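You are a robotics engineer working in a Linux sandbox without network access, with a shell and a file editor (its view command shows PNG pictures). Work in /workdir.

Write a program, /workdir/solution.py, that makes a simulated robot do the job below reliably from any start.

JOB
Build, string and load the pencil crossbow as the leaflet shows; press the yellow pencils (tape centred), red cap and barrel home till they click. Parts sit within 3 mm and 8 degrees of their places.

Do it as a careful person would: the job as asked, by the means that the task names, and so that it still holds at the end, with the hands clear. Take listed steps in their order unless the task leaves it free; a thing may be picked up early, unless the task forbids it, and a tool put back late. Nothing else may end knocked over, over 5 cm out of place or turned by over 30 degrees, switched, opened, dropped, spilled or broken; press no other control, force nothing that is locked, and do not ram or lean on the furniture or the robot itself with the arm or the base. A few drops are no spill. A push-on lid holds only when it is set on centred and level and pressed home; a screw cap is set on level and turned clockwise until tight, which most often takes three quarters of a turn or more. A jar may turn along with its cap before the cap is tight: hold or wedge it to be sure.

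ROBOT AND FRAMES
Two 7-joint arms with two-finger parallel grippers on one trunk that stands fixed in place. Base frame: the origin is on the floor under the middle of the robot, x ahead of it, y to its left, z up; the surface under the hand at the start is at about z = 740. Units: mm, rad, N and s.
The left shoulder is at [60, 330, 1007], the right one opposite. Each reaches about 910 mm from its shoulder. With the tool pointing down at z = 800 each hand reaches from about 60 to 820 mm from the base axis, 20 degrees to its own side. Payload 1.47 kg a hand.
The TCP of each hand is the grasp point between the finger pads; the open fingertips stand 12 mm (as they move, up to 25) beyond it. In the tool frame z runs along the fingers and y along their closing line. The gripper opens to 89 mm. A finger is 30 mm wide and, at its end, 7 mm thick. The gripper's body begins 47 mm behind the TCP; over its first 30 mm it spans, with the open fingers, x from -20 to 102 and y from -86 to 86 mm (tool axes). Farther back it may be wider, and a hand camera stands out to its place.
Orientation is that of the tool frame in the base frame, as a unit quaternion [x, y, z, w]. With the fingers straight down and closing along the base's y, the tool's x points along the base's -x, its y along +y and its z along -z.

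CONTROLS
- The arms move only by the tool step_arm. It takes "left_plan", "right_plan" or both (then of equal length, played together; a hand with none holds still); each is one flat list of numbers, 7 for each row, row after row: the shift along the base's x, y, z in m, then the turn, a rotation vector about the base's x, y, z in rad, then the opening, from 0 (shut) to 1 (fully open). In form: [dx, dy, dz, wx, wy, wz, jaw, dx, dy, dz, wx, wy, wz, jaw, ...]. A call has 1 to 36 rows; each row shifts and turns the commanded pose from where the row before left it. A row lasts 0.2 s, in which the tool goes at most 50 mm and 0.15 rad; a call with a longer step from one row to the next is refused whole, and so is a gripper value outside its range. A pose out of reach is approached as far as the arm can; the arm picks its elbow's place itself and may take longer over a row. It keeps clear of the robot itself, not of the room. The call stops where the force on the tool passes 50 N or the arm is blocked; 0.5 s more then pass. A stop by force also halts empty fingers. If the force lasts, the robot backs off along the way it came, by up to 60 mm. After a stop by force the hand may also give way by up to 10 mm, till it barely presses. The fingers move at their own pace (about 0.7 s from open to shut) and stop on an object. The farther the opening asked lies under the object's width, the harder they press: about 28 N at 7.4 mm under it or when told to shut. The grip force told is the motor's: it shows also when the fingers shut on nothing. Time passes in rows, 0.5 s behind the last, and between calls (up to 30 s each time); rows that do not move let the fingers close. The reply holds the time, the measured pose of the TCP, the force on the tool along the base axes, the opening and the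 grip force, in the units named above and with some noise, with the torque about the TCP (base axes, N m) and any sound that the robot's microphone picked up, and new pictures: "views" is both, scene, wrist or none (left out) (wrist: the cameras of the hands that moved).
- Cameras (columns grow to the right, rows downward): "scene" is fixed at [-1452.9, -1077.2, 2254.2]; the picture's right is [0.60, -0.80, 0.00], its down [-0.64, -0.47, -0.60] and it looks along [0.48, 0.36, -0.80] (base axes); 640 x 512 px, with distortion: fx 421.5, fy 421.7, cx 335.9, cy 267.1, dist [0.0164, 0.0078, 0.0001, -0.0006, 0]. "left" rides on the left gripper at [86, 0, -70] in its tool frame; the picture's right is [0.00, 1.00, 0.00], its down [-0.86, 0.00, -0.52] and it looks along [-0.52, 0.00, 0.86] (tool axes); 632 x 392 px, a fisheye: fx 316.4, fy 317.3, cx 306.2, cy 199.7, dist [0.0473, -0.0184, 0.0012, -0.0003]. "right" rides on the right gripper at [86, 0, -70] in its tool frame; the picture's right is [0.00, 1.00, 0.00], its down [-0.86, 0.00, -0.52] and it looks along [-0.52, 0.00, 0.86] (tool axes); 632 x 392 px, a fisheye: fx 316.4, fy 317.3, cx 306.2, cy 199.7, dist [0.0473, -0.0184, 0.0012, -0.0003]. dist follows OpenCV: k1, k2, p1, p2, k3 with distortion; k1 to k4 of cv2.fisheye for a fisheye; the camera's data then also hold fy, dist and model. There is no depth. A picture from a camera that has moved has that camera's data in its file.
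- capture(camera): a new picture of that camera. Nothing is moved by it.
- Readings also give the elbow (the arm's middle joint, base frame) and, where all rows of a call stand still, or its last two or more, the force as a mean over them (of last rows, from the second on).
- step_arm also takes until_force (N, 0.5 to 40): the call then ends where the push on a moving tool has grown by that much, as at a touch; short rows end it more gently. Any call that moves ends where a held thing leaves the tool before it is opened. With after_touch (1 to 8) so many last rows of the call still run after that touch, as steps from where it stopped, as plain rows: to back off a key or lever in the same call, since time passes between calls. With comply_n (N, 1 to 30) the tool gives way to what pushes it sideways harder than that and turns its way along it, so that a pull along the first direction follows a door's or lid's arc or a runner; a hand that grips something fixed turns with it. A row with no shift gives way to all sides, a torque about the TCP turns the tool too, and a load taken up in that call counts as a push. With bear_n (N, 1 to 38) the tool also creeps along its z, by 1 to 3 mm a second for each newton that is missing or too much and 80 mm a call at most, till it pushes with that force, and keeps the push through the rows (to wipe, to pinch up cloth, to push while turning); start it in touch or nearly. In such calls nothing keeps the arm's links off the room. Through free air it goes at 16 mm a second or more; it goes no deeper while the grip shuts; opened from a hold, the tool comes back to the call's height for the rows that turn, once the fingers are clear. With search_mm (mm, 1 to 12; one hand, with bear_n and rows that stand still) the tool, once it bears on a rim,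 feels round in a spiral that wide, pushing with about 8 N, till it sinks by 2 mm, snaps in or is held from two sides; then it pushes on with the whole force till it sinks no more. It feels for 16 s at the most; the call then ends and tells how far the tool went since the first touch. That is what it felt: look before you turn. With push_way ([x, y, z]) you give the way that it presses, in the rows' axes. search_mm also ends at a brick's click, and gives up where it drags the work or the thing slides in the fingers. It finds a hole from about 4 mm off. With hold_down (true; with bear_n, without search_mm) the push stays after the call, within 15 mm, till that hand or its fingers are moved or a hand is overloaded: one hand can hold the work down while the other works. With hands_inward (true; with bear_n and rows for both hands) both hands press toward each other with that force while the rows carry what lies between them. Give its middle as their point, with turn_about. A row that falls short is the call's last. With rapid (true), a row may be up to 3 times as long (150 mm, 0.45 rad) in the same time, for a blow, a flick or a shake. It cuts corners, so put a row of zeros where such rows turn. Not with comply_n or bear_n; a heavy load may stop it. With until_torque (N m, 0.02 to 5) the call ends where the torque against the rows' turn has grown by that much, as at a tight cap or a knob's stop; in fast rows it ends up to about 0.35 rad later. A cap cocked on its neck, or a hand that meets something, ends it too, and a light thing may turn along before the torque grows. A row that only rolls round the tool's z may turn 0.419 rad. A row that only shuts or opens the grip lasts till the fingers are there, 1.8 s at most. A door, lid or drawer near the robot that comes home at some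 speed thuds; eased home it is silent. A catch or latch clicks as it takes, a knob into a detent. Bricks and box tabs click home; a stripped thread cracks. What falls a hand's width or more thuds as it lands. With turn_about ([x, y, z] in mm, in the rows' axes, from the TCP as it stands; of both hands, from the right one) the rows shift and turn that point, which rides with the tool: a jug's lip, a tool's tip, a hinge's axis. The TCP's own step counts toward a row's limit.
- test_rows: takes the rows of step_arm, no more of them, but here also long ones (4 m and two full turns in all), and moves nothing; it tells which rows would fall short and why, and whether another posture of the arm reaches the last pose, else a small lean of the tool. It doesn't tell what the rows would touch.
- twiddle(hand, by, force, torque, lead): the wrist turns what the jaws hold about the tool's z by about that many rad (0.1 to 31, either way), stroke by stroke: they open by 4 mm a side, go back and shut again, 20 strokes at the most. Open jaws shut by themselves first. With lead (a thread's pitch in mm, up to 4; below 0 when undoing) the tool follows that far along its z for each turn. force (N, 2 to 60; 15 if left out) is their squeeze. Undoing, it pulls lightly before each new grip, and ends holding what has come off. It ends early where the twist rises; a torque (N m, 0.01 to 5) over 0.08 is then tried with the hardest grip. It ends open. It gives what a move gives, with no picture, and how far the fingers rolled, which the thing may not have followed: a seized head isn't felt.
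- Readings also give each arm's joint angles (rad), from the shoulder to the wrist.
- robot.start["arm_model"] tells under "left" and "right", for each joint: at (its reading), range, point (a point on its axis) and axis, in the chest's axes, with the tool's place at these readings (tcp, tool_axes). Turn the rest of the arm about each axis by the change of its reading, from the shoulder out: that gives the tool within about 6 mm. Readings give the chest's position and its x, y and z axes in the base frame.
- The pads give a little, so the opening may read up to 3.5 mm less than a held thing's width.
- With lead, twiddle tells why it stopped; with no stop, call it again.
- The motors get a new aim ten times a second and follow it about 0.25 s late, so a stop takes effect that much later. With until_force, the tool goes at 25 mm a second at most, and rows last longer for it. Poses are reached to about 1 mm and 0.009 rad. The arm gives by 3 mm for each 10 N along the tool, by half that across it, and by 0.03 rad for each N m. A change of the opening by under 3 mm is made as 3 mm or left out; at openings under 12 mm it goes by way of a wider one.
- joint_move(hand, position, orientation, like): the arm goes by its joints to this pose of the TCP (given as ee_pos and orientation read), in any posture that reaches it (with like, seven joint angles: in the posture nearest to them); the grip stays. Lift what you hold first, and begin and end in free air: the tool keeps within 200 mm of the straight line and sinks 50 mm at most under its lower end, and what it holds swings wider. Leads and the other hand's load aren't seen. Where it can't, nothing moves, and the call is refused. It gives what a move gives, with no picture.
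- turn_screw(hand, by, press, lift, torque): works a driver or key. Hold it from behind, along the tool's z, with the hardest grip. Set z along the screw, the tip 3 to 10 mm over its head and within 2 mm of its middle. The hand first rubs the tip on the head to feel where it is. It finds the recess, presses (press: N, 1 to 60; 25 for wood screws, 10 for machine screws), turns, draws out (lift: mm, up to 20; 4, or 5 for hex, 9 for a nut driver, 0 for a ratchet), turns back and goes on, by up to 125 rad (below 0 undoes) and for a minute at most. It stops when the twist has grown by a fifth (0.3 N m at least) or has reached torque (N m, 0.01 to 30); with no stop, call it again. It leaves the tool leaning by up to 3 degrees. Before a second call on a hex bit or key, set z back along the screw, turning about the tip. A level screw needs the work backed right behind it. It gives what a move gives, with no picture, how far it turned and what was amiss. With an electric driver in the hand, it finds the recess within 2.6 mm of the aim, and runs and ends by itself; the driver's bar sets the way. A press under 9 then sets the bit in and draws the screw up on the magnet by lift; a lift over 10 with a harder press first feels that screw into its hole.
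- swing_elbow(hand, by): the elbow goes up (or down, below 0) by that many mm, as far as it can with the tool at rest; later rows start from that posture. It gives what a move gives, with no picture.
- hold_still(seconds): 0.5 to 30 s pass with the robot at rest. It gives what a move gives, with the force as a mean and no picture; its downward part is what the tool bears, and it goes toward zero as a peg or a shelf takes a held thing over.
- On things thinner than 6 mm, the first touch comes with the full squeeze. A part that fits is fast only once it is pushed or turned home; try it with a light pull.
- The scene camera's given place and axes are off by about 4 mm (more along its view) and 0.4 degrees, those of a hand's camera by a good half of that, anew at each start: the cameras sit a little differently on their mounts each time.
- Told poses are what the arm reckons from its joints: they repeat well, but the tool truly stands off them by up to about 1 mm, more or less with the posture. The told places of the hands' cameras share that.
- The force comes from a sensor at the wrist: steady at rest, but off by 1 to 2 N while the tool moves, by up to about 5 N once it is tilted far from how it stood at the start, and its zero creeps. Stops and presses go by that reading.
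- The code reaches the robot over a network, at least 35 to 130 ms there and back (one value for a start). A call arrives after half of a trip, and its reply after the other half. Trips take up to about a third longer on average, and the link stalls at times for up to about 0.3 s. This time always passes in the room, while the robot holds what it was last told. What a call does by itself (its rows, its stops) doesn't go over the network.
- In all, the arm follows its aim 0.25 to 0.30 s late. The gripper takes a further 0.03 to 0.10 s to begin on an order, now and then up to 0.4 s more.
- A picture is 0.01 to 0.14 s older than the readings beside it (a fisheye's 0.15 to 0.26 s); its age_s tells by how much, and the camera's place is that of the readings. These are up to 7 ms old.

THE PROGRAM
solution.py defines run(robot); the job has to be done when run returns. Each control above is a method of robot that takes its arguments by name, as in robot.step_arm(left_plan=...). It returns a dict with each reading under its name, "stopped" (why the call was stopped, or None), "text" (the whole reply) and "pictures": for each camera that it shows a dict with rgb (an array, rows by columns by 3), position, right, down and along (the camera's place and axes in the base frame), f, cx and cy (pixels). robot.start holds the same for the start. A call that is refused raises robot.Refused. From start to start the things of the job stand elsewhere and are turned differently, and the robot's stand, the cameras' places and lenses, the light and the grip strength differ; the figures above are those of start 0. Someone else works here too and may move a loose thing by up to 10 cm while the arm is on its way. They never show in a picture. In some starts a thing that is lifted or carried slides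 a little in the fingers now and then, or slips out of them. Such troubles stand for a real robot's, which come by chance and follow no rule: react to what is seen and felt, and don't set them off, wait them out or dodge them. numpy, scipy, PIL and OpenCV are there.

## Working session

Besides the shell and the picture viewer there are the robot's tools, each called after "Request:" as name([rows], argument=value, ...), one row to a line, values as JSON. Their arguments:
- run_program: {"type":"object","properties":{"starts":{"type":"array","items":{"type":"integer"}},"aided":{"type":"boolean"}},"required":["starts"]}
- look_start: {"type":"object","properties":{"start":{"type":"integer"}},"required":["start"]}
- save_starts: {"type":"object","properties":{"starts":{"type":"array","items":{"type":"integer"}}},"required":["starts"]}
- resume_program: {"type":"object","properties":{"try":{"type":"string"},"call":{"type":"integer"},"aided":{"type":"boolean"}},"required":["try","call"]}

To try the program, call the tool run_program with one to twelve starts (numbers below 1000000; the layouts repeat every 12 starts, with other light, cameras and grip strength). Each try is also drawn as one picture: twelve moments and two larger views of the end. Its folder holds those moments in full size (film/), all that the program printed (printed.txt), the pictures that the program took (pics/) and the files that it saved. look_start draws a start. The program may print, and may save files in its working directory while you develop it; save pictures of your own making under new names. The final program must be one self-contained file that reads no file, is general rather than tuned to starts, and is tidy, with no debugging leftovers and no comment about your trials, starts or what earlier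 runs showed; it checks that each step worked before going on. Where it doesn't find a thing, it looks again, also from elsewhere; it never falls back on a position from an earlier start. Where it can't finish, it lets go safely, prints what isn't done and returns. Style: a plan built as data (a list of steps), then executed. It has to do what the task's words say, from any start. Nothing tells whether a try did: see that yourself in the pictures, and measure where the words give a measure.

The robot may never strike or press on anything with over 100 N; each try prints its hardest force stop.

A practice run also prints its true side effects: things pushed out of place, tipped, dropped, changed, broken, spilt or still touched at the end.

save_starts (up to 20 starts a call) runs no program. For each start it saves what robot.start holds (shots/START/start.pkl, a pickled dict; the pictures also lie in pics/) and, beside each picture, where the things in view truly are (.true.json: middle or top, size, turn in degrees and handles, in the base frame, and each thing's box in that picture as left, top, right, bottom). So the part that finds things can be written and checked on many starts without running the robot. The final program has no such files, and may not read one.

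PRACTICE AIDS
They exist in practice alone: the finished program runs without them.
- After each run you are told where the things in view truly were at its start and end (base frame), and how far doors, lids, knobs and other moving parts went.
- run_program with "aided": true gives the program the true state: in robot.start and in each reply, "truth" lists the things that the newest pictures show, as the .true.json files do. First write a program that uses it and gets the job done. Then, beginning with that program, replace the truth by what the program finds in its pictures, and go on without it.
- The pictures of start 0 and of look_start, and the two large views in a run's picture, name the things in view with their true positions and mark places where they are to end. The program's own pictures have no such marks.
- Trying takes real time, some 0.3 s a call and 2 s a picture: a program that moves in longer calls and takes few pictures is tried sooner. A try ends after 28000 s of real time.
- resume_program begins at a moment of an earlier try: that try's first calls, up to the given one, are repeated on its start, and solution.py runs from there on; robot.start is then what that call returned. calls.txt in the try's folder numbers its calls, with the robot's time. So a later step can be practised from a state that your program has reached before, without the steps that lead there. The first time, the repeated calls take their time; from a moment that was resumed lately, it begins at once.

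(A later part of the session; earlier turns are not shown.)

View /workdir/v/m0.png

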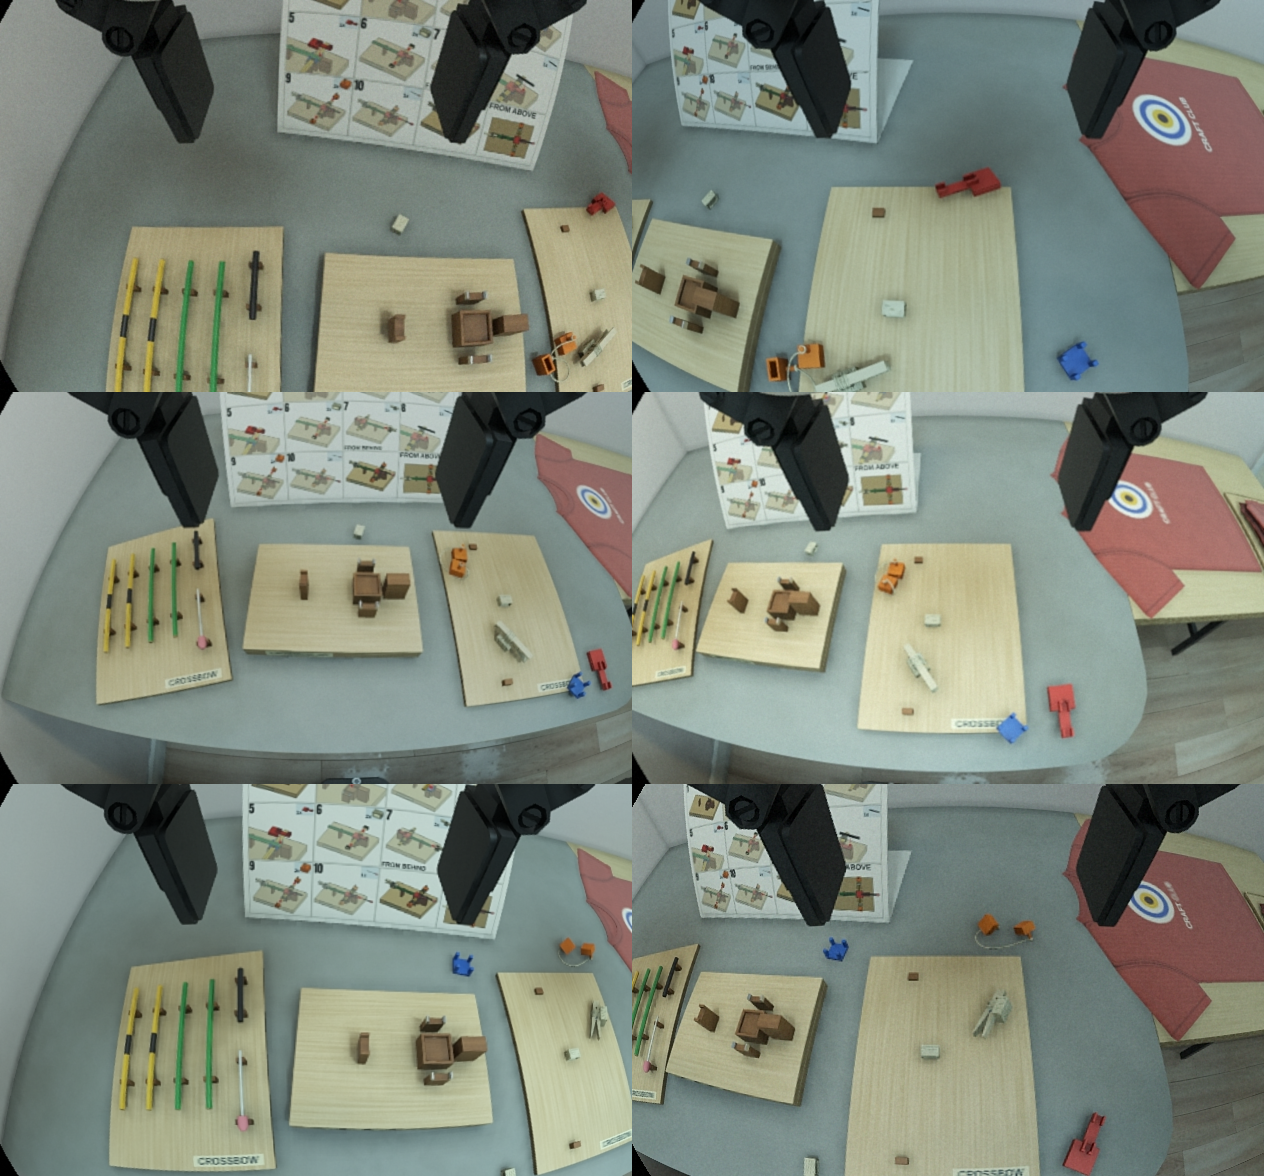

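```bash
cd /workdir; cat > cam.py <<'EOF'
import numpy as np, cv2, json
def load(path):
    c=json.load(open(path.replace('.png','.json')))
    c['rgb']=cv2.imread(path)[:,:,::-1].copy()
    return c
def Rc(c): return np.array([c['right'],c['down'],c['along']],float)
def proj(c,P):
    P=np.asarray(P,float); q=(P-np.array(c['position']))@Rc(c).T
    r=np.hypot(q[...,0],q[...,1]); th=np.arctan2(r,q[...,2]); k=c['dist']
    d=th*(1+k[0]*th**2+k[1]*th**4+k[2]*th**6+k[3]*th**8)/np.maximum(r,1e-9)
    return np.stack([c['cx']+c['f']*d*q[...,0],c['cy']+c['fy']*d*q[...,1]],-1)
def ray(c,uv):
    uv=np.asarray(uv,float); x=(uv[...,0]-c['cx'])/c['f']; y=(uv[...,1]-c['cy'])/c['fy']
    d=np.hypot(x,y); th=d.copy(); k=c['dist']
    for i in range(10): th=d/(1+k[0]*th**2+k[1]*th**4+k[2]*th**6+k[3]*th**8)
    s=np.sin(th)/np.maximum(d,1e-9)
    return np.stack([x*s,y*s,np.cos(th)],-1)@Rc(c)
def hit(c,uv,z):
    r=ray(c,uv); p=np.array(c['position']); return p+r*((z-p[2])/r[...,2])[...,None]
def tri(cs,uvs):
    A=np.zeros((3,3)); b=np.zeros(3)
    for c,uv in zip(cs,uvs):
        r=ray(c,uv); M=np.eye(3)-np.outer(r,r); A+=M; b+=M@np.array(c['position'])
    X=np.linalg.solve(A,b)
    return X,[float(np.linalg.norm(proj(c,X)-uv)) for c,uv in zip(cs,uvs)]
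EOF
python3 -c "
from cam import *
c=load('shots/0/pics/000_left.png')
print(hit(c,[[100,223],[354,260]],740))
c=load('shots/1/pics/000_left.png'); print(c['position'],c['along'])
print(hit(c,[[632-230,392-113],[632-440,392-112]],740))
import pickle
for s in range(12):
    d=pickle.load(open(f'shots/{s}/start.pkl','rb')); print(s,d['left_ee_pos'],d['right_ee_pos'],d['left_orientation'],d['right_orientation'],d['chest position'],d['left_joint angles'],d['right_joint angles'])
"

```

```text
[[625.89930987 -43.89158627 740.        ]
 [691.98145746 372.72114367 740.        ]]
[294.7, 94.1, 1156.1] [0.5171, 0.0027, -0.8559]
[[ 722.49621777  278.99610115  740.        ]
 [ 728.06363062 -125.96210856  740.        ]]
0 [443.0, 297.7, 1041.1] [437.7, -150.2, 994.2] [0.0, 1.0, 0.0, 0.0] [-0.001, 1.0, 0.0, 0.0] [0.2, -0.1, 1006.9] [1.222, -0.581, -0.89, 2.129, -0.447, 1.421, -2.649] [1.457, -0.323, -0.911, 2.155, -0.272, 1.201, -2.47]
1 [380.1, 94.4, 1086.6] [406.5, -221.4, 1092.0] [-0.001, 1.0, 0.0, 0.0] [0.0, 1.0, 0.0, 0.0] [-0.1, 0.0, 1006.9] [0.873, -0.279, -0.202, 1.979, -0.056, 1.436, -2.454] [1.37, -0.609, -0.763, 2.044, -0.407, 1.566, -2.433]
2 [445.9, 123.9, 1058.7] [418.4, -271.2, 1057.7] [-0.001, 1.0, 0.0, -0.001] [-0.003, 1.0, -0.001, -0.001] [0.1, 0.2, 1007.1] [0.717, -0.145, -0.209, 1.932, -0.03, 1.353, -2.623] [1.503, -0.831, -0.904, 2.119, -0.621, 1.613, -2.379]
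3 [472.2, 250.2, 1008.5] [423.5, -185.3, 1029.9] [-0.001, 1.0, 0.0, 0.001] [-0.002, 1.0, 0.0, 0.0] [-0.2, -0.0, 1007.0] [1.527, -0.536, -1.114, 2.1, -0.492, 1.328, -2.536] [1.421, -0.494, -0.857, 2.147, -0.375, 1.349, -2.431]
4 [426.2, 180.5, 1039.5] [416.2, -203.7, 1053.0] [-0.001, 1.0, 0.0, 0.0] [0.0, 1.0, 0.0, 0.001] [0.0, 0.1, 1007.1] [0.684, -0.293, -0.258, 2.122, -0.077, 1.306, -2.684] [1.401, -0.565, -0.82, 2.122, -0.407, 1.438, -2.419]
5 [436.1, 154.8, 999.8] [446.0, -233.3, 1090.6] [0.0, 1.0, -0.001, 0.0] [0.0, 1.0, 0.0, 0.0] [0.0, -0.0, 1007.0] [0.691, -0.209, -0.236, 2.162, -0.052, 1.183, -2.662] [1.703, -0.733, -0.991, 1.923, -0.597, 1.658, -2.344]
6 [427.8, 175.7, 1064.6] [419.5, -195.7, 1088.3] [0.0, 1.0, 0.0, 0.0] [0.0, 1.0, 0.0, 0.0] [0.1, -0.1, 1007.0] [0.684, -0.281, -0.248, 2.042, -0.07, 1.374, -2.683] [1.417, -0.518, -0.803, 2.0, -0.365, 1.52, -2.438]
7 [487.0, 391.1, 990.6] [502.3, -95.8, 1033.8] [0.0, 1.0, 0.0, -0.001] [-0.002, 1.0, 0.0, 0.002] [-0.1, -0.1, 1007.0] [-1.447, -0.403, 1.155, 2.108, 0.389, 1.23, 2.681] [0.119, 0.075, 0.384, 1.768, -0.031, 1.302, -2.634]
8 [375.9, 111.0, 1085.6] [470.2, -306.3, 999.1] [-0.001, 1.0, -0.001, 0.001] [-0.001, 1.0, 0.0, 0.0] [0.1, -0.0, 1007.0] [1.054, -0.346, -0.368, 2.021, -0.122, 1.442, -2.417] [1.292, -0.499, -1.049, 2.155, -0.447, 1.281, -2.707]
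9 [422.4, 189.2, 1040.0] [364.8, -142.4, 1095.5] [0.0, 1.0, 0.0, 0.0] [0.0, 1.0, 0.0, 0.0] [-0.0, 0.0, 1007.1] [0.679, -0.318, -0.267, 2.142, -0.086, 1.307, -2.693] [1.019, -0.436, -0.36, 2.063, -0.15, 1.492, -2.44]
10 [429.0, 173.2, 1037.7] [403.5, -226.5, 1041.6] [0.0, 1.0, 0.0, 0.0] [0.0, 1.0, 0.0, 0.001] [-0.1, -0.0, 1007.2] [0.688, -0.272, -0.251, 2.11, -0.07, 1.297, -2.677] [1.347, -0.654, -0.796, 2.203, -0.456, 1.445, -2.412]
11 [453.5, 209.1, 1022.5] [414.6, -205.4, 1064.0] [0.0, 1.0, 0.0, 0.0] [0.0, 1.0, 0.0, 0.0] [0.0, 0.1, 1007.1] [1.311, -0.374, -0.876, 2.107, -0.297, 1.293, -2.588] [1.395, -0.567, -0.805, 2.094, -0.4, 1.471, -2.424]
```

View /workdir/v/m0b.png

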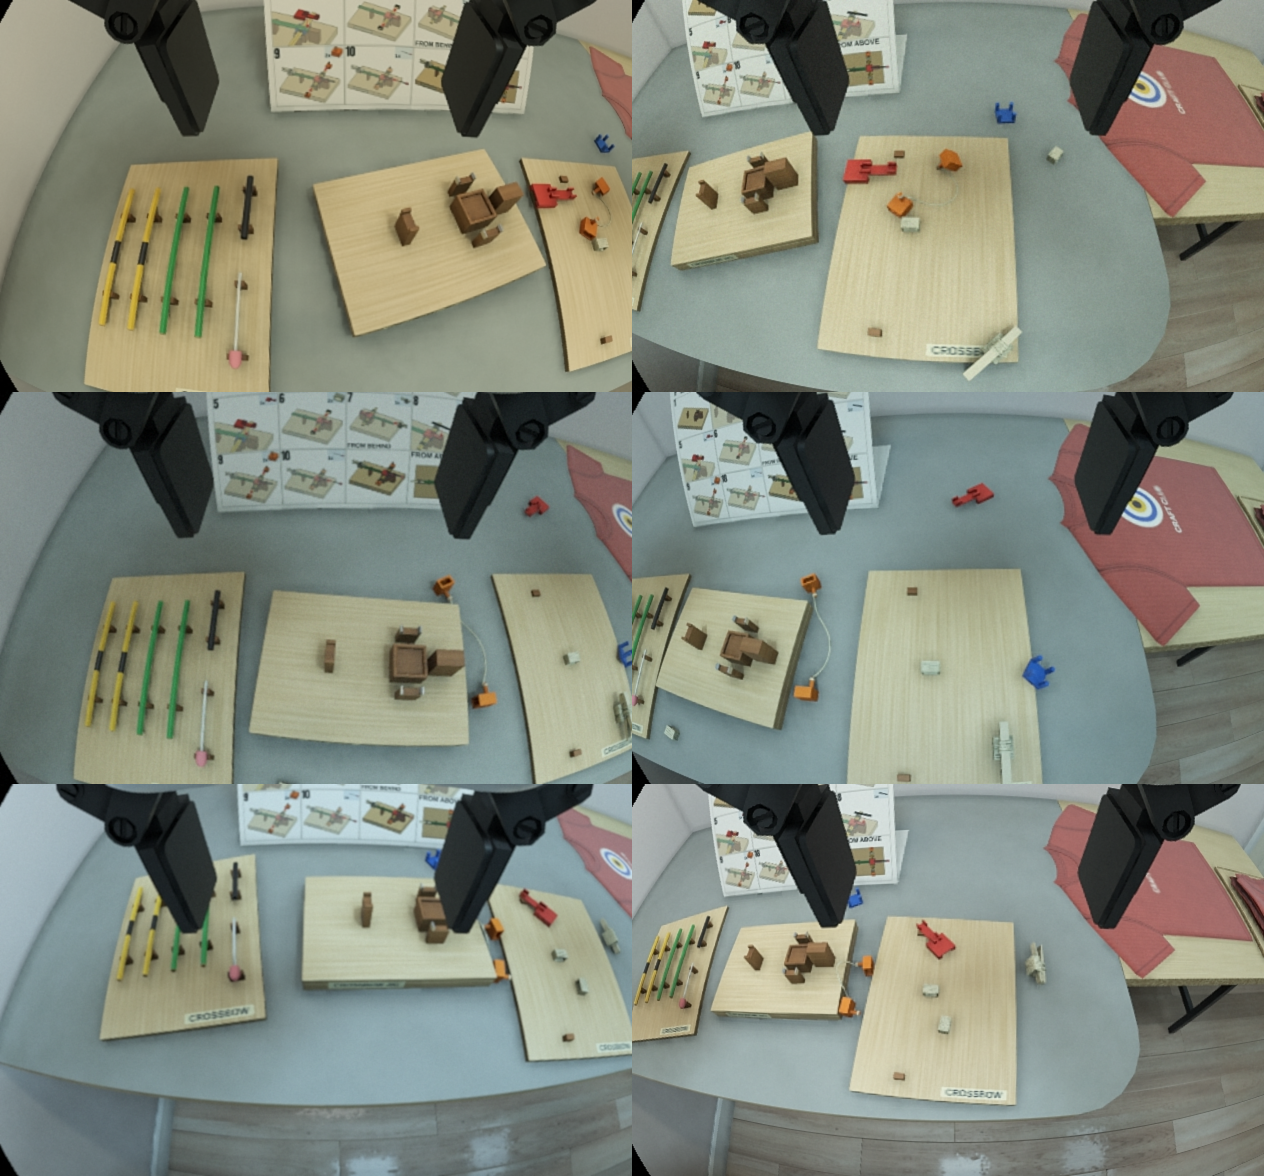

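```bash
cd /workdir; cat > lib0.py <<'EOF'
import numpy as np, cv2, os
from scipy.spatial.transform import Rotation as Rot
DOWN=Rot.from_quat([0,1,0,0]).as_matrix()
def rz(a): return Rot.from_euler('z',a,degrees=True).as_matrix()
def ry(a): return Rot.from_euler('y',a,degrees=True).as_matrix()
def rx(a): return Rot.from_euler('x',a,degrees=True).as_matrix()
class Bot:
    def __init__(s,robot):
        s.r=robot; s.last=robot.start; s.jaw={'left':1.,'right':1.}
    def pose(s,h):
        return np.array(s.last[h+'_ee_pos'],float),Rot.from_quat(s.last[h+'_orientation']).as_matrix()
    def go(s,h,p,R=None,jaw=None,step=40,**kw):
        p0,R0=s.pose(h)
        if R is None: R=R0
        if jaw is not None: s.jaw[h]=jaw
        d=np.array(p,float)-p0; w=Rot.from_matrix(R@R0.T).as_rotvec()
        n=int(max(1,np.ceil(np.linalg.norm(d)/step),np.ceil(np.linalg.norm(w)/0.14)))
        rows=[list(d/n/1000)+list(w/n)+[s.jaw[h]]]*n
        for i in range(0,n,36):
            s.last=s.r.step_arm(**{h+'_plan':[float(x) for r in rows[i:i+36] for x in r]},**kw)
        p1,R1=s.pose(h)
        print('go',h,np.round(p,1),'err',np.round(p1-p,1),np.round(np.degrees(Rot.from_matrix(R1@R.T).as_rotvec()),2),s.last['stopped'],s.last[h+'_contact_force'],'t',s.last['clock'])
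        return s.last
    def snap(s,h):
        r=s.r.capture(camera=h); return r['pictures'][h]
    def campose(s,h,cpos,R):
        return s.go(h,np.array(cpos)-R@np.array([86,0,-70.]),R)
EOF
cat > t.py <<'EOF'
def run(robot):
    b=Bot(robot)
    print(os.getcwd(),os.listdir('.'))
    b.go('right',[400,-350,1000])
    R=rz(-9)@ry(-40)@DOWN
    b.campose('left',[420,210,1050],R)
    print(b.last['text'])
    r=robot.capture(camera='left'); print(r.keys(), r['text'])
    b.campose('left',[490,290,1010],R); b.snap('left')
    b.campose('left',[460,100,1010],R); b.snap('left')
EOF
cat lib0.py t.py > solution.py
```

```text
(no output)
```

Request:
run_program(starts=[0])

```text
start 0: the program ran to its end; ended at 7 s after 7 calls; force stops 0; side effects: none; picture: runs/002_start0/film.png
truly, at the start (base frame, mm): crossbow jig middle [391.0, 184.0, 774.0], turned -94.0 degrees; stock pencil middle [384.0, 457.0, 765.0], turned 2.0 degrees; stock pencil middle [385.0, 417.0, 765.0], turned 2.0 degrees; cross saddle middle [350.0, -267.0, 750.0], turned -61.0 degrees; wound band middle [530.0, 202.0, 746.0], turned -32.0 degrees; wound band middle [405.0, -88.0, 755.0], turned -90.0 degrees; banded clothes peg middle [334.0, -55.0, 763.0], turned 116.0 degrees; string tip middle [333.0, 24.0, 751.0], turned 16.0 degrees; string tip middle [350.0, -7.0, 763.0], turned 101.0 degrees; eraser-tipped dart middle [320.0, 375.0, 766.0], turned -178.0 degrees; taped pencil middle [382.0, 537.0, 765.0], turned -88.0 degrees; taped pencil middle [383.0, 497.0, 765.0], turned -88.0 degrees; cross cap middle [551.0, -160.0, 754.0], turned 111.0 degrees; short barrel middle [446.0, 378.0, 765.0], turned 2.0 degrees; clip board middle [400.0, -103.0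, 750.0], turned -90.0 degrees; bowstring middle [327.0, 5.0, 753.0]
truly, at the end (base frame, mm): crossbow jig middle [391.0, 184.0, 774.0], turned -94.0 degrees; cross saddle middle [350.0, -267.0, 750.0], turned -61.0 degrees; wound band middle [530.0, 202.0, 746.0], turned -32.0 degrees; wound band middle [405.0, -88.0, 755.0], turned -90.0 degrees; banded clothes peg middle [334.0, -55.0, 763.0], turned 116.0 degrees; string tip middle [333.0, 24.0, 751.0], turned 16.0 degrees; string tip middle [350.0, -7.0, 763.0], turned 101.0 degrees; taped pencil middle [383.0, 497.0, 765.0], turned -88.0 degrees; cross cap middle [551.0, -160.0, 754.0], turned 111.0 degrees; short barrel middle [446.0, 378.0, 765.0], turned 2.0 degrees; crossbow leaflet middle [751.0, 151.0, 873.0], turned -99.0 degrees; clip board middle [400.0, -103.0, 750.0], turned -90.0 degrees; bowstring middle [327.0, 5.0, 753.0]; red t-shirt middle [690.0, -561.0, 742.0], its own corners (two of the hem, then the upper outer ends) [[508.0, -821.0, 742.0], [873.0, -820.0, 743.0], [965.0, -434.0, 743.0], [416.0, -434.0, 743.0]], the middle of its top edge [690.0, -337.0, 742.0], 100% lying open
/workdir/runs/002_start0 ['.link', 'solution.py', 'printed.txt', 'pics']
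go right [ 400 -350 1000] err [-0.6 -0.4 -0.3] [0.11 0.   0.  ] None [-0.2, 0.0, 0.2] t 2.0
go left [ 529.5  192.7 1051.7] err [ 0.4 -0.2 -0.9] [ 0.21 -0.01  0.04] None [0.4, -0.2, -0.1] t 3.8
clock: 3.8
left_ee_pos: [529.9, 192.5, 1050.8]
left_orientation: [0.074, 0.937, -0.025, 0.341]
left_contact_force: [0.4, -0.2, -0.1]
left_ft_torque: [0.02, 0.04, 0.02]
left_opening: 88.9
left_grip_force: 0.1
left_joint angles: [1.129, -0.524, -0.761, 2.412, -0.922, 0.576, -2.33]
left_elbow: [43.9, 447.8, 1279.9]
right_ee_pos: [399.4, -350.2, 999.7]
right_orientation: [-0.001, 1.0, 0.0, 0.0]
right_contact_force: [0.0, 0.1, 0.0]
right_ft_torque: [-0.01, 0.0, 0.0]
right_opening: 88.9
right_grip_force: 0.1
right_joint angles: [1.065, -0.798, -0.857, 2.349, -0.579, 1.414, -2.655]
right_elbow: [5.0, -511.9, 1235.9]
left joints allow a turn about the tool's z of: [0.873, -6.283]
chest position: [0.2, -0.1, 1006.9]
chest axes: [[1.0, 0.0, 0.0], [0.0, 1.0, 0.0], [0.0, 0.0, 1.0]]
dict_keys(['stopped', 'text', 'taken', 'pictures']) taken
go left [ 599.5  272.7 1011.7] err [-0.3 -0.8  0.8] [-0.14  0.02 -0.33] None [0.0, -0.9, 0.1] t 5.1
go left [ 569.5   82.7 1011.7] err [-0.3  0.5 -1.4] [-0.05  0.12  0.43] None [0.0, 0.2, 0.2] t 6.8
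```

```bash
cd /workdir; ls runs/002_start0 runs/002_start0/*/; cat runs/002_start0/calls.txt; python3 -c "
import cv2,glob,numpy as np
fs=sorted(glob.glob('runs/002_start0/pics/*left.png')); print(fs)
cv2.imwrite('v/a.png',np.vstack([cv2.resize(cv2.imread(f)[::-1,::-1],None,fx=2,fy=2,interpolation=cv2.INTER_CUBIC) for f in fs[-3:]]))"
```

```text
runs/002_start0:
calls.txt
film
film.png
pics
printed.txt
solution.py

runs/002_start0/film/:
00_0s.png
01_0s.png
02_0s.png
03_5s.png
04_5s.png
05_5s.png
06_5s.png
07_5s.png
08_5s.png
09_7s.png
10_7s.png
11_7s.png

runs/002_start0/pics/:
000_left.json
000_left.png
000_right.json
000_right.png
000_scene.json
000_scene.png
003_left.json
003_left.png
006_left.json
006_left.png
008_left.json
008_left.png
1 2.0 s step_arm
2 3.8 s step_arm
3 3.9 s capture
4 5.1 s step_arm
5 5.2 s capture
6 6.8 s step_arm
7 6.8 s capture
['runs/002_start0/pics/000_left.png', 'runs/002_start0/pics/003_left.png', 'runs/002_start0/pics/006_left.png', 'runs/002_start0/pics/008_left.png']
```

View /workdir/v/a.png

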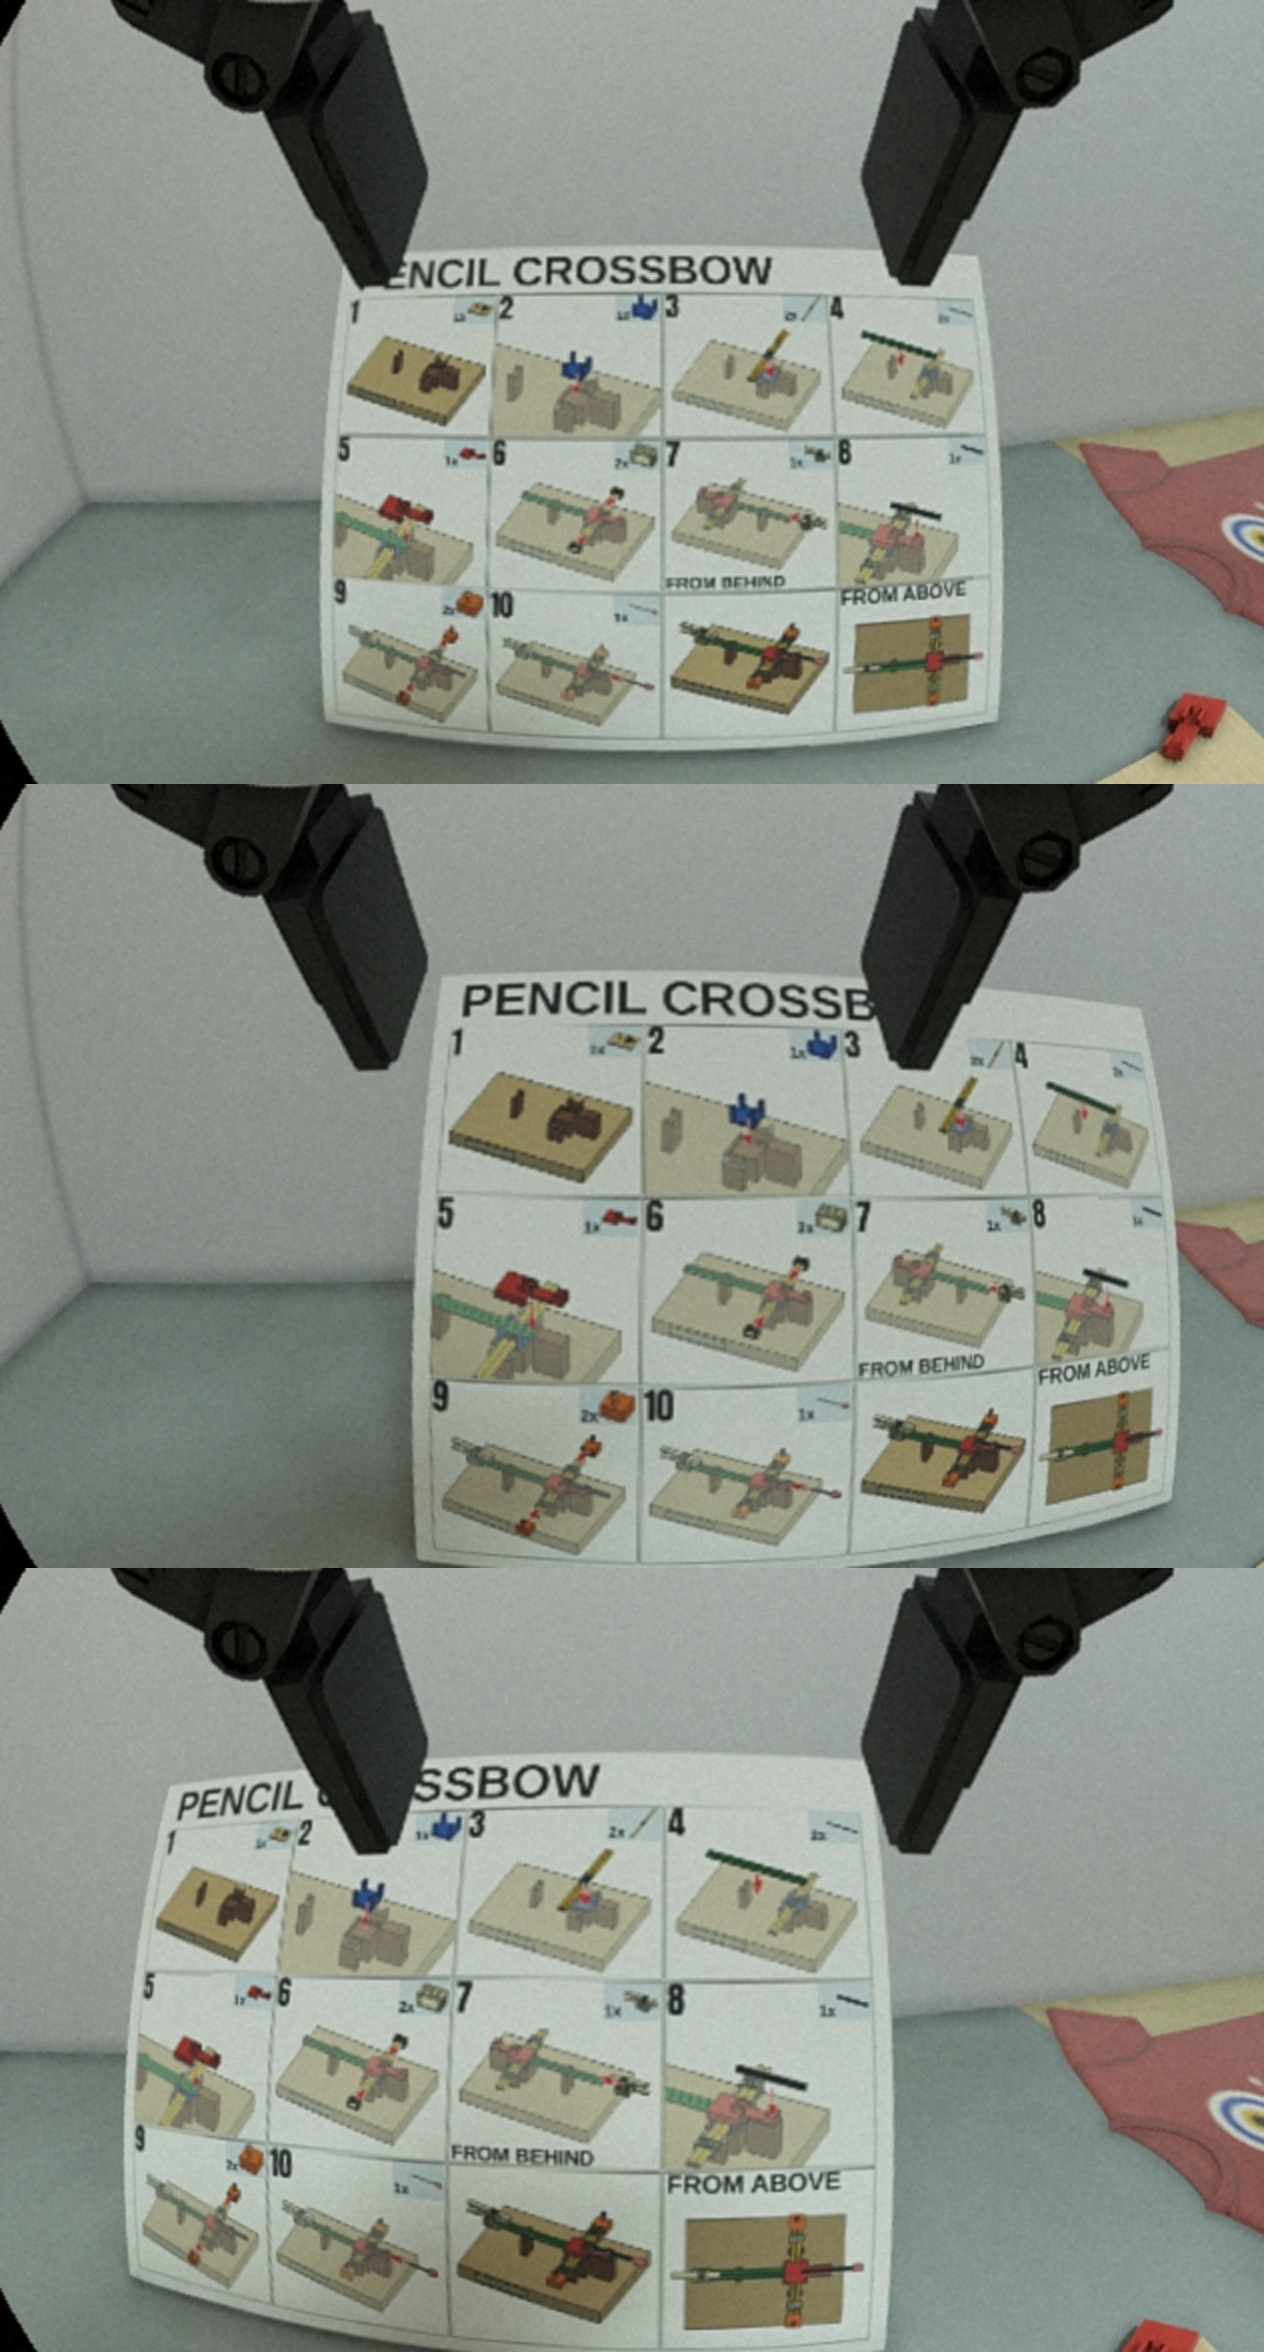

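```bash
cd /workdir; python3 -c "
from cam import *
cs=[load(f'runs/002_start0/pics/{n}_left.png') for n in ['003','006','008']]
def uv(x,y,i): return [631-(x-0.5)/2, 391-(y-784*i-0.5)/2]
print('TL',tri(cs[1:],[uv(443,976,1),uv(170,1785,2)]))
print('TR',tri(cs[:2],[uv(978,256,0),uv(1141,1008,1)]))
print('BL',tri(cs,[uv(325,720,0),uv(417,1558,1),uv(130,2277,2)]))
print('BR',tri(cs[:2],[uv(997,720,0),uv(1171,1498,1)]))
"
```

```text
TL (array([ 832.9150889 ,  345.31726775, 1003.22645899]), [0.3986046852391254, 0.31681831878446093])
TR (array([ 764.09110282,  -62.320025  , 1003.67534361]), [0.19069123875981311, 0.22697226556199346])
BL (array([690.2611385 , 372.3296335 , 744.39073212]), [1.119133050859911, 1.4502709474233146, 2.195026340580715])
BR (array([620.78335787, -38.94290729, 745.89858829]), [0.12406123228759065, 0.10553048005363369])
```

```bash
cd /workdir; cat > t.py <<'EOF'
def run(robot):
    b=Bot(robot)
    TL=np.array([832.9,345.3,1003.2]);TR=np.array([764.1,-62.3,1003.7]);BL=np.array([689.6,370,745])
    ex=TR-TL; ey=BL-TL; n=np.cross(ey,ex); n/=np.linalg.norm(n); print(n)
    b.go('right',[400,-400,1000])
    R=rz(-9.6)@ry(-45)@DOWN
    for r in range(3):
        for c in (range(4) if r%2==0 else range(3,-1,-1)):
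            P=TL+ex*(0.02+0.96*(c+.5)/4)+ey*(0.10+0.88*(r+.5)/3)
            cp=P+n*118
            tip=cp+R@np.array([-86,0,82.]); print('clear',(tip-TL)@n, tip[2])
            b.campose('left',cp,R); b.snap('left')
EOF
cat lib0.py t.py > solution.py; python3 -c "
from lib0 import *
TL=np.array([832.9,345.3,1003.2]);TR=np.array([764.1,-62.3,1003.7]);BL=np.array([689.6,370,745])
ex=TR-TL; ey=BL-TL; n=np.cross(ey,ex); n/=np.linalg.norm(n); print(n)
R=rz(-9.6)@ry(-45)@DOWN
P=TL+ex*.5+ey*.83; cp=P+n*118; print(cp,(cp+R@np.array([-101,0,82.])-TL)@n,(cp+R@np.array([-71,0,82.])-TL)@n, R@np.array([-.52,0,.86]))"
```

```text
[-0.85907062  0.145607    0.49070996]
[578.19066674 179.18262614 847.04777584] 11.843044704051811 19.91706485680394 [ 0.96214219 -0.16273417 -0.24041631]
```

Request:
run_program(starts=[0])

```text
start 0: the program ran to its end; ended at 23 s after 25 calls; force stops 0; side effects: none; picture: runs/003_start0/film.png
truly, at the start (base frame, mm): crossbow jig middle [391.0, 184.0, 774.0], turned -94.0 degrees; stock pencil middle [384.0, 457.0, 765.0], turned 2.0 degrees; stock pencil middle [385.0, 417.0, 765.0], turned 2.0 degrees; cross saddle middle [350.0, -267.0, 750.0], turned -61.0 degrees; wound band middle [530.0, 202.0, 746.0], turned -32.0 degrees; wound band middle [405.0, -88.0, 755.0], turned -90.0 degrees; banded clothes peg middle [334.0, -55.0, 763.0], turned 116.0 degrees; string tip middle [333.0, 24.0, 751.0], turned 16.0 degrees; string tip middle [350.0, -7.0, 763.0], turned 101.0 degrees; eraser-tipped dart middle [320.0, 375.0, 766.0], turned -178.0 degrees; taped pencil middle [382.0, 537.0, 765.0], turned -88.0 degrees; taped pencil middle [383.0, 497.0, 765.0], turned -88.0 degrees; cross cap middle [551.0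, -160.0, 754.0], turned 111.0 degrees; short barrel middle [446.0, 378.0, 765.0], turned 2.0 degrees; clip board middle [400.0, -103.0, 750.0], turned -90.0 degrees; bowstring middle [327.0, 5.0, 753.0]
truly, at the end (base frame, mm): crossbow jig middle [391.0, 184.0, 774.0], turned -94.0 degrees; cross saddle middle [350.0, -267.0, 750.0], turned -61.0 degrees; wound band middle [530.0, 202.0, 746.0], turned -32.0 degrees; wound band middle [405.0, -88.0, 755.0], turned -90.0 degrees; banded clothes peg middle [334.0, -55.0, 763.0], turned 116.0 degrees; string tip middle [333.0, 24.0, 751.0], turned 16.0 degrees; string tip middle [350.0, -7.0, 763.0], turned 101.0 degrees; taped pencil middle [383.0, 497.0, 765.0], turned -88.0 degrees; cross cap middle [551.0, -160.0, 754.0], turned 111.0 degrees; crossbow leaflet middle [751.0, 151.0, 873.0], turned -99.0 degrees; clip board middle [400.0, -103.0, 750.0], turned -90.0 degrees; bowstring middle [327.0, 5.0, 753.0]; red t-shirt middle [690.0, -561.0, 742.0], its own corners (two of the hem, then the upper outer ends) [[508.0, -821.0, 742.0], [873.0, -820.0, 743.0], [965.0, -434.0, 743.0], [416.0, -434.0, 743.0]], the middle of its top edge [690.0, -337.0, 742.0], 100% lying open
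[-0.85907062  0.145607    0.49070996]
go right [ 400 -400 1000] err [-0.2  0.5 -0.6] [0. 0. 0.] None [0.0, 0.2, 0.0] t 2.8
clear 15.880054780428011 1000.3128696341433
go left [ 795.3  293.1 1008.8] err [-0.9 -0.4 -0.3] [ 0.08  0.05 -0.18] None [0.7, 0.2, -0.4] t 5.3
clear 15.880054780427972 1000.4328696341433
go left [ 778.8  195.3 1008.9] err [ 1.4  1.6 -0. ] [-0.07 -0.2   0.14] None [0.3, 0.1, -0.1] t 7.4
clear 15.880054780427868 1000.5528696341432
go left [ 762.3   97.5 1009. ] err [-0.7 -1.2 -0.1] [-0.07 -0.2   0.14] None [0.2, -0.4, 0.3] t 8.9
clear 15.880054780428033 1000.6728696341432
go left [ 7.4580e+02 -4.0000e-01  1.0092e+03] err [-0.3  0.5  0.2] [ 0.21  0.29 -0.13] None [0.0, 0.0, 0.2] t 10.3
clear 15.880054780427875 924.9342029674766
go left [703.7   6.9 933.4] err [ 0.4 -0.4  0.2] [-0.08 -0.09 -0.12] None [0.3, 0.1, 0.2] t 12.4
clear 15.88005478042791 924.8142029674766
go left [720.3 104.7 933.3] err [ 0.6 -0.2  0.1] [-0.08 -0.09 -0.12] None [0.1, 0.1, 0.2] t 13.8
clear 15.880054780428022 924.6942029674767
go left [736.8 202.5 933.2] err [-0.4  0.6 -0.1] [-0.24  0.29  0.05] None [0.4, 0.3, 0.2] t 15.2
clear 15.88005478042785 924.5742029674767
go left [753.3 300.4 933.1] err [-0.5  0.2 -0.8] [ 0.09 -0.11  0.07] None [0.2, 0.3, 0.0] t 16.7
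clear 15.880054780427846 848.83553630081
go left [711.2 307.6 857.3] err [-0.  -1.1  0.3] [ 0.18 -0.22  0.12] None [0.3, 0.3, 0.0] t 18.1
clear 15.880054780427997 848.95553630081
go left [694.7 209.8 857.4] err [-0.   0.9 -0.4] [-0.15  0.17  0.09] None [0.6, 0.0, -0.1] t 19.4
clear 15.88005478042792 849.0755363008099
go left [678.2 112.  857.6] err [-0.1  0.5  0.2] [ 0.34  0.13 -0.2 ] None [0.4, 0.0, 0.2] t 21.5
clear 15.880054780427871 849.1955363008099
go left [661.7  14.1 857.7] err [-0.7 -1.4  0.1] [-0.09 -0.2  -0.12] None [0.0, -0.2, 0.2] t 22.9
```

```bash
cd /workdir; cat > leaf.py <<'EOF'
from cam import *
import glob
fs=sorted(glob.glob('runs/003_start0/pics/*left.png'))[1:]
TL=np.array([832.9,345.3,1003.2]);TR=np.array([764.1,-62.3,1003.7]);BL=np.array([689.6,370,745])
ex=TR-TL; ey=BL-TL
i=0; out={}
for r in range(3):
    for c in (range(4) if r%2==0 else range(3,-1,-1)):
        cam=load(fs[i]); i+=1
        u,v=np.meshgrid(np.linspace(-.03,1.03,800),np.linspace(-.03,1.03,700))
        P=TL+ex*(0.02+0.96*(c+u)/4)[...,None]+ey*(0.10+0.88*(r+v)/3)[...,None]
        m=proj(cam,P).astype(np.float32)
        im=cv2.remap(cam['rgb'][:,:,::-1],m[...,0],m[...,1],cv2.INTER_CUBIC)
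        im=np.clip(im*1.25,0,255).astype(np.uint8)
        out[r*4+c]=im; cv2.imwrite(f'v/panel{r*4+c+1}.png',im)
for g in range(3):
    cv2.imwrite(f'v/leaf{g}.png',np.vstack([np.hstack([out[g*4],out[g*4+1]]),np.hstack([out[g*4+2],out[g*4+3]])]))
EOF
python3 leaf.py
```

```text
(no output)
```

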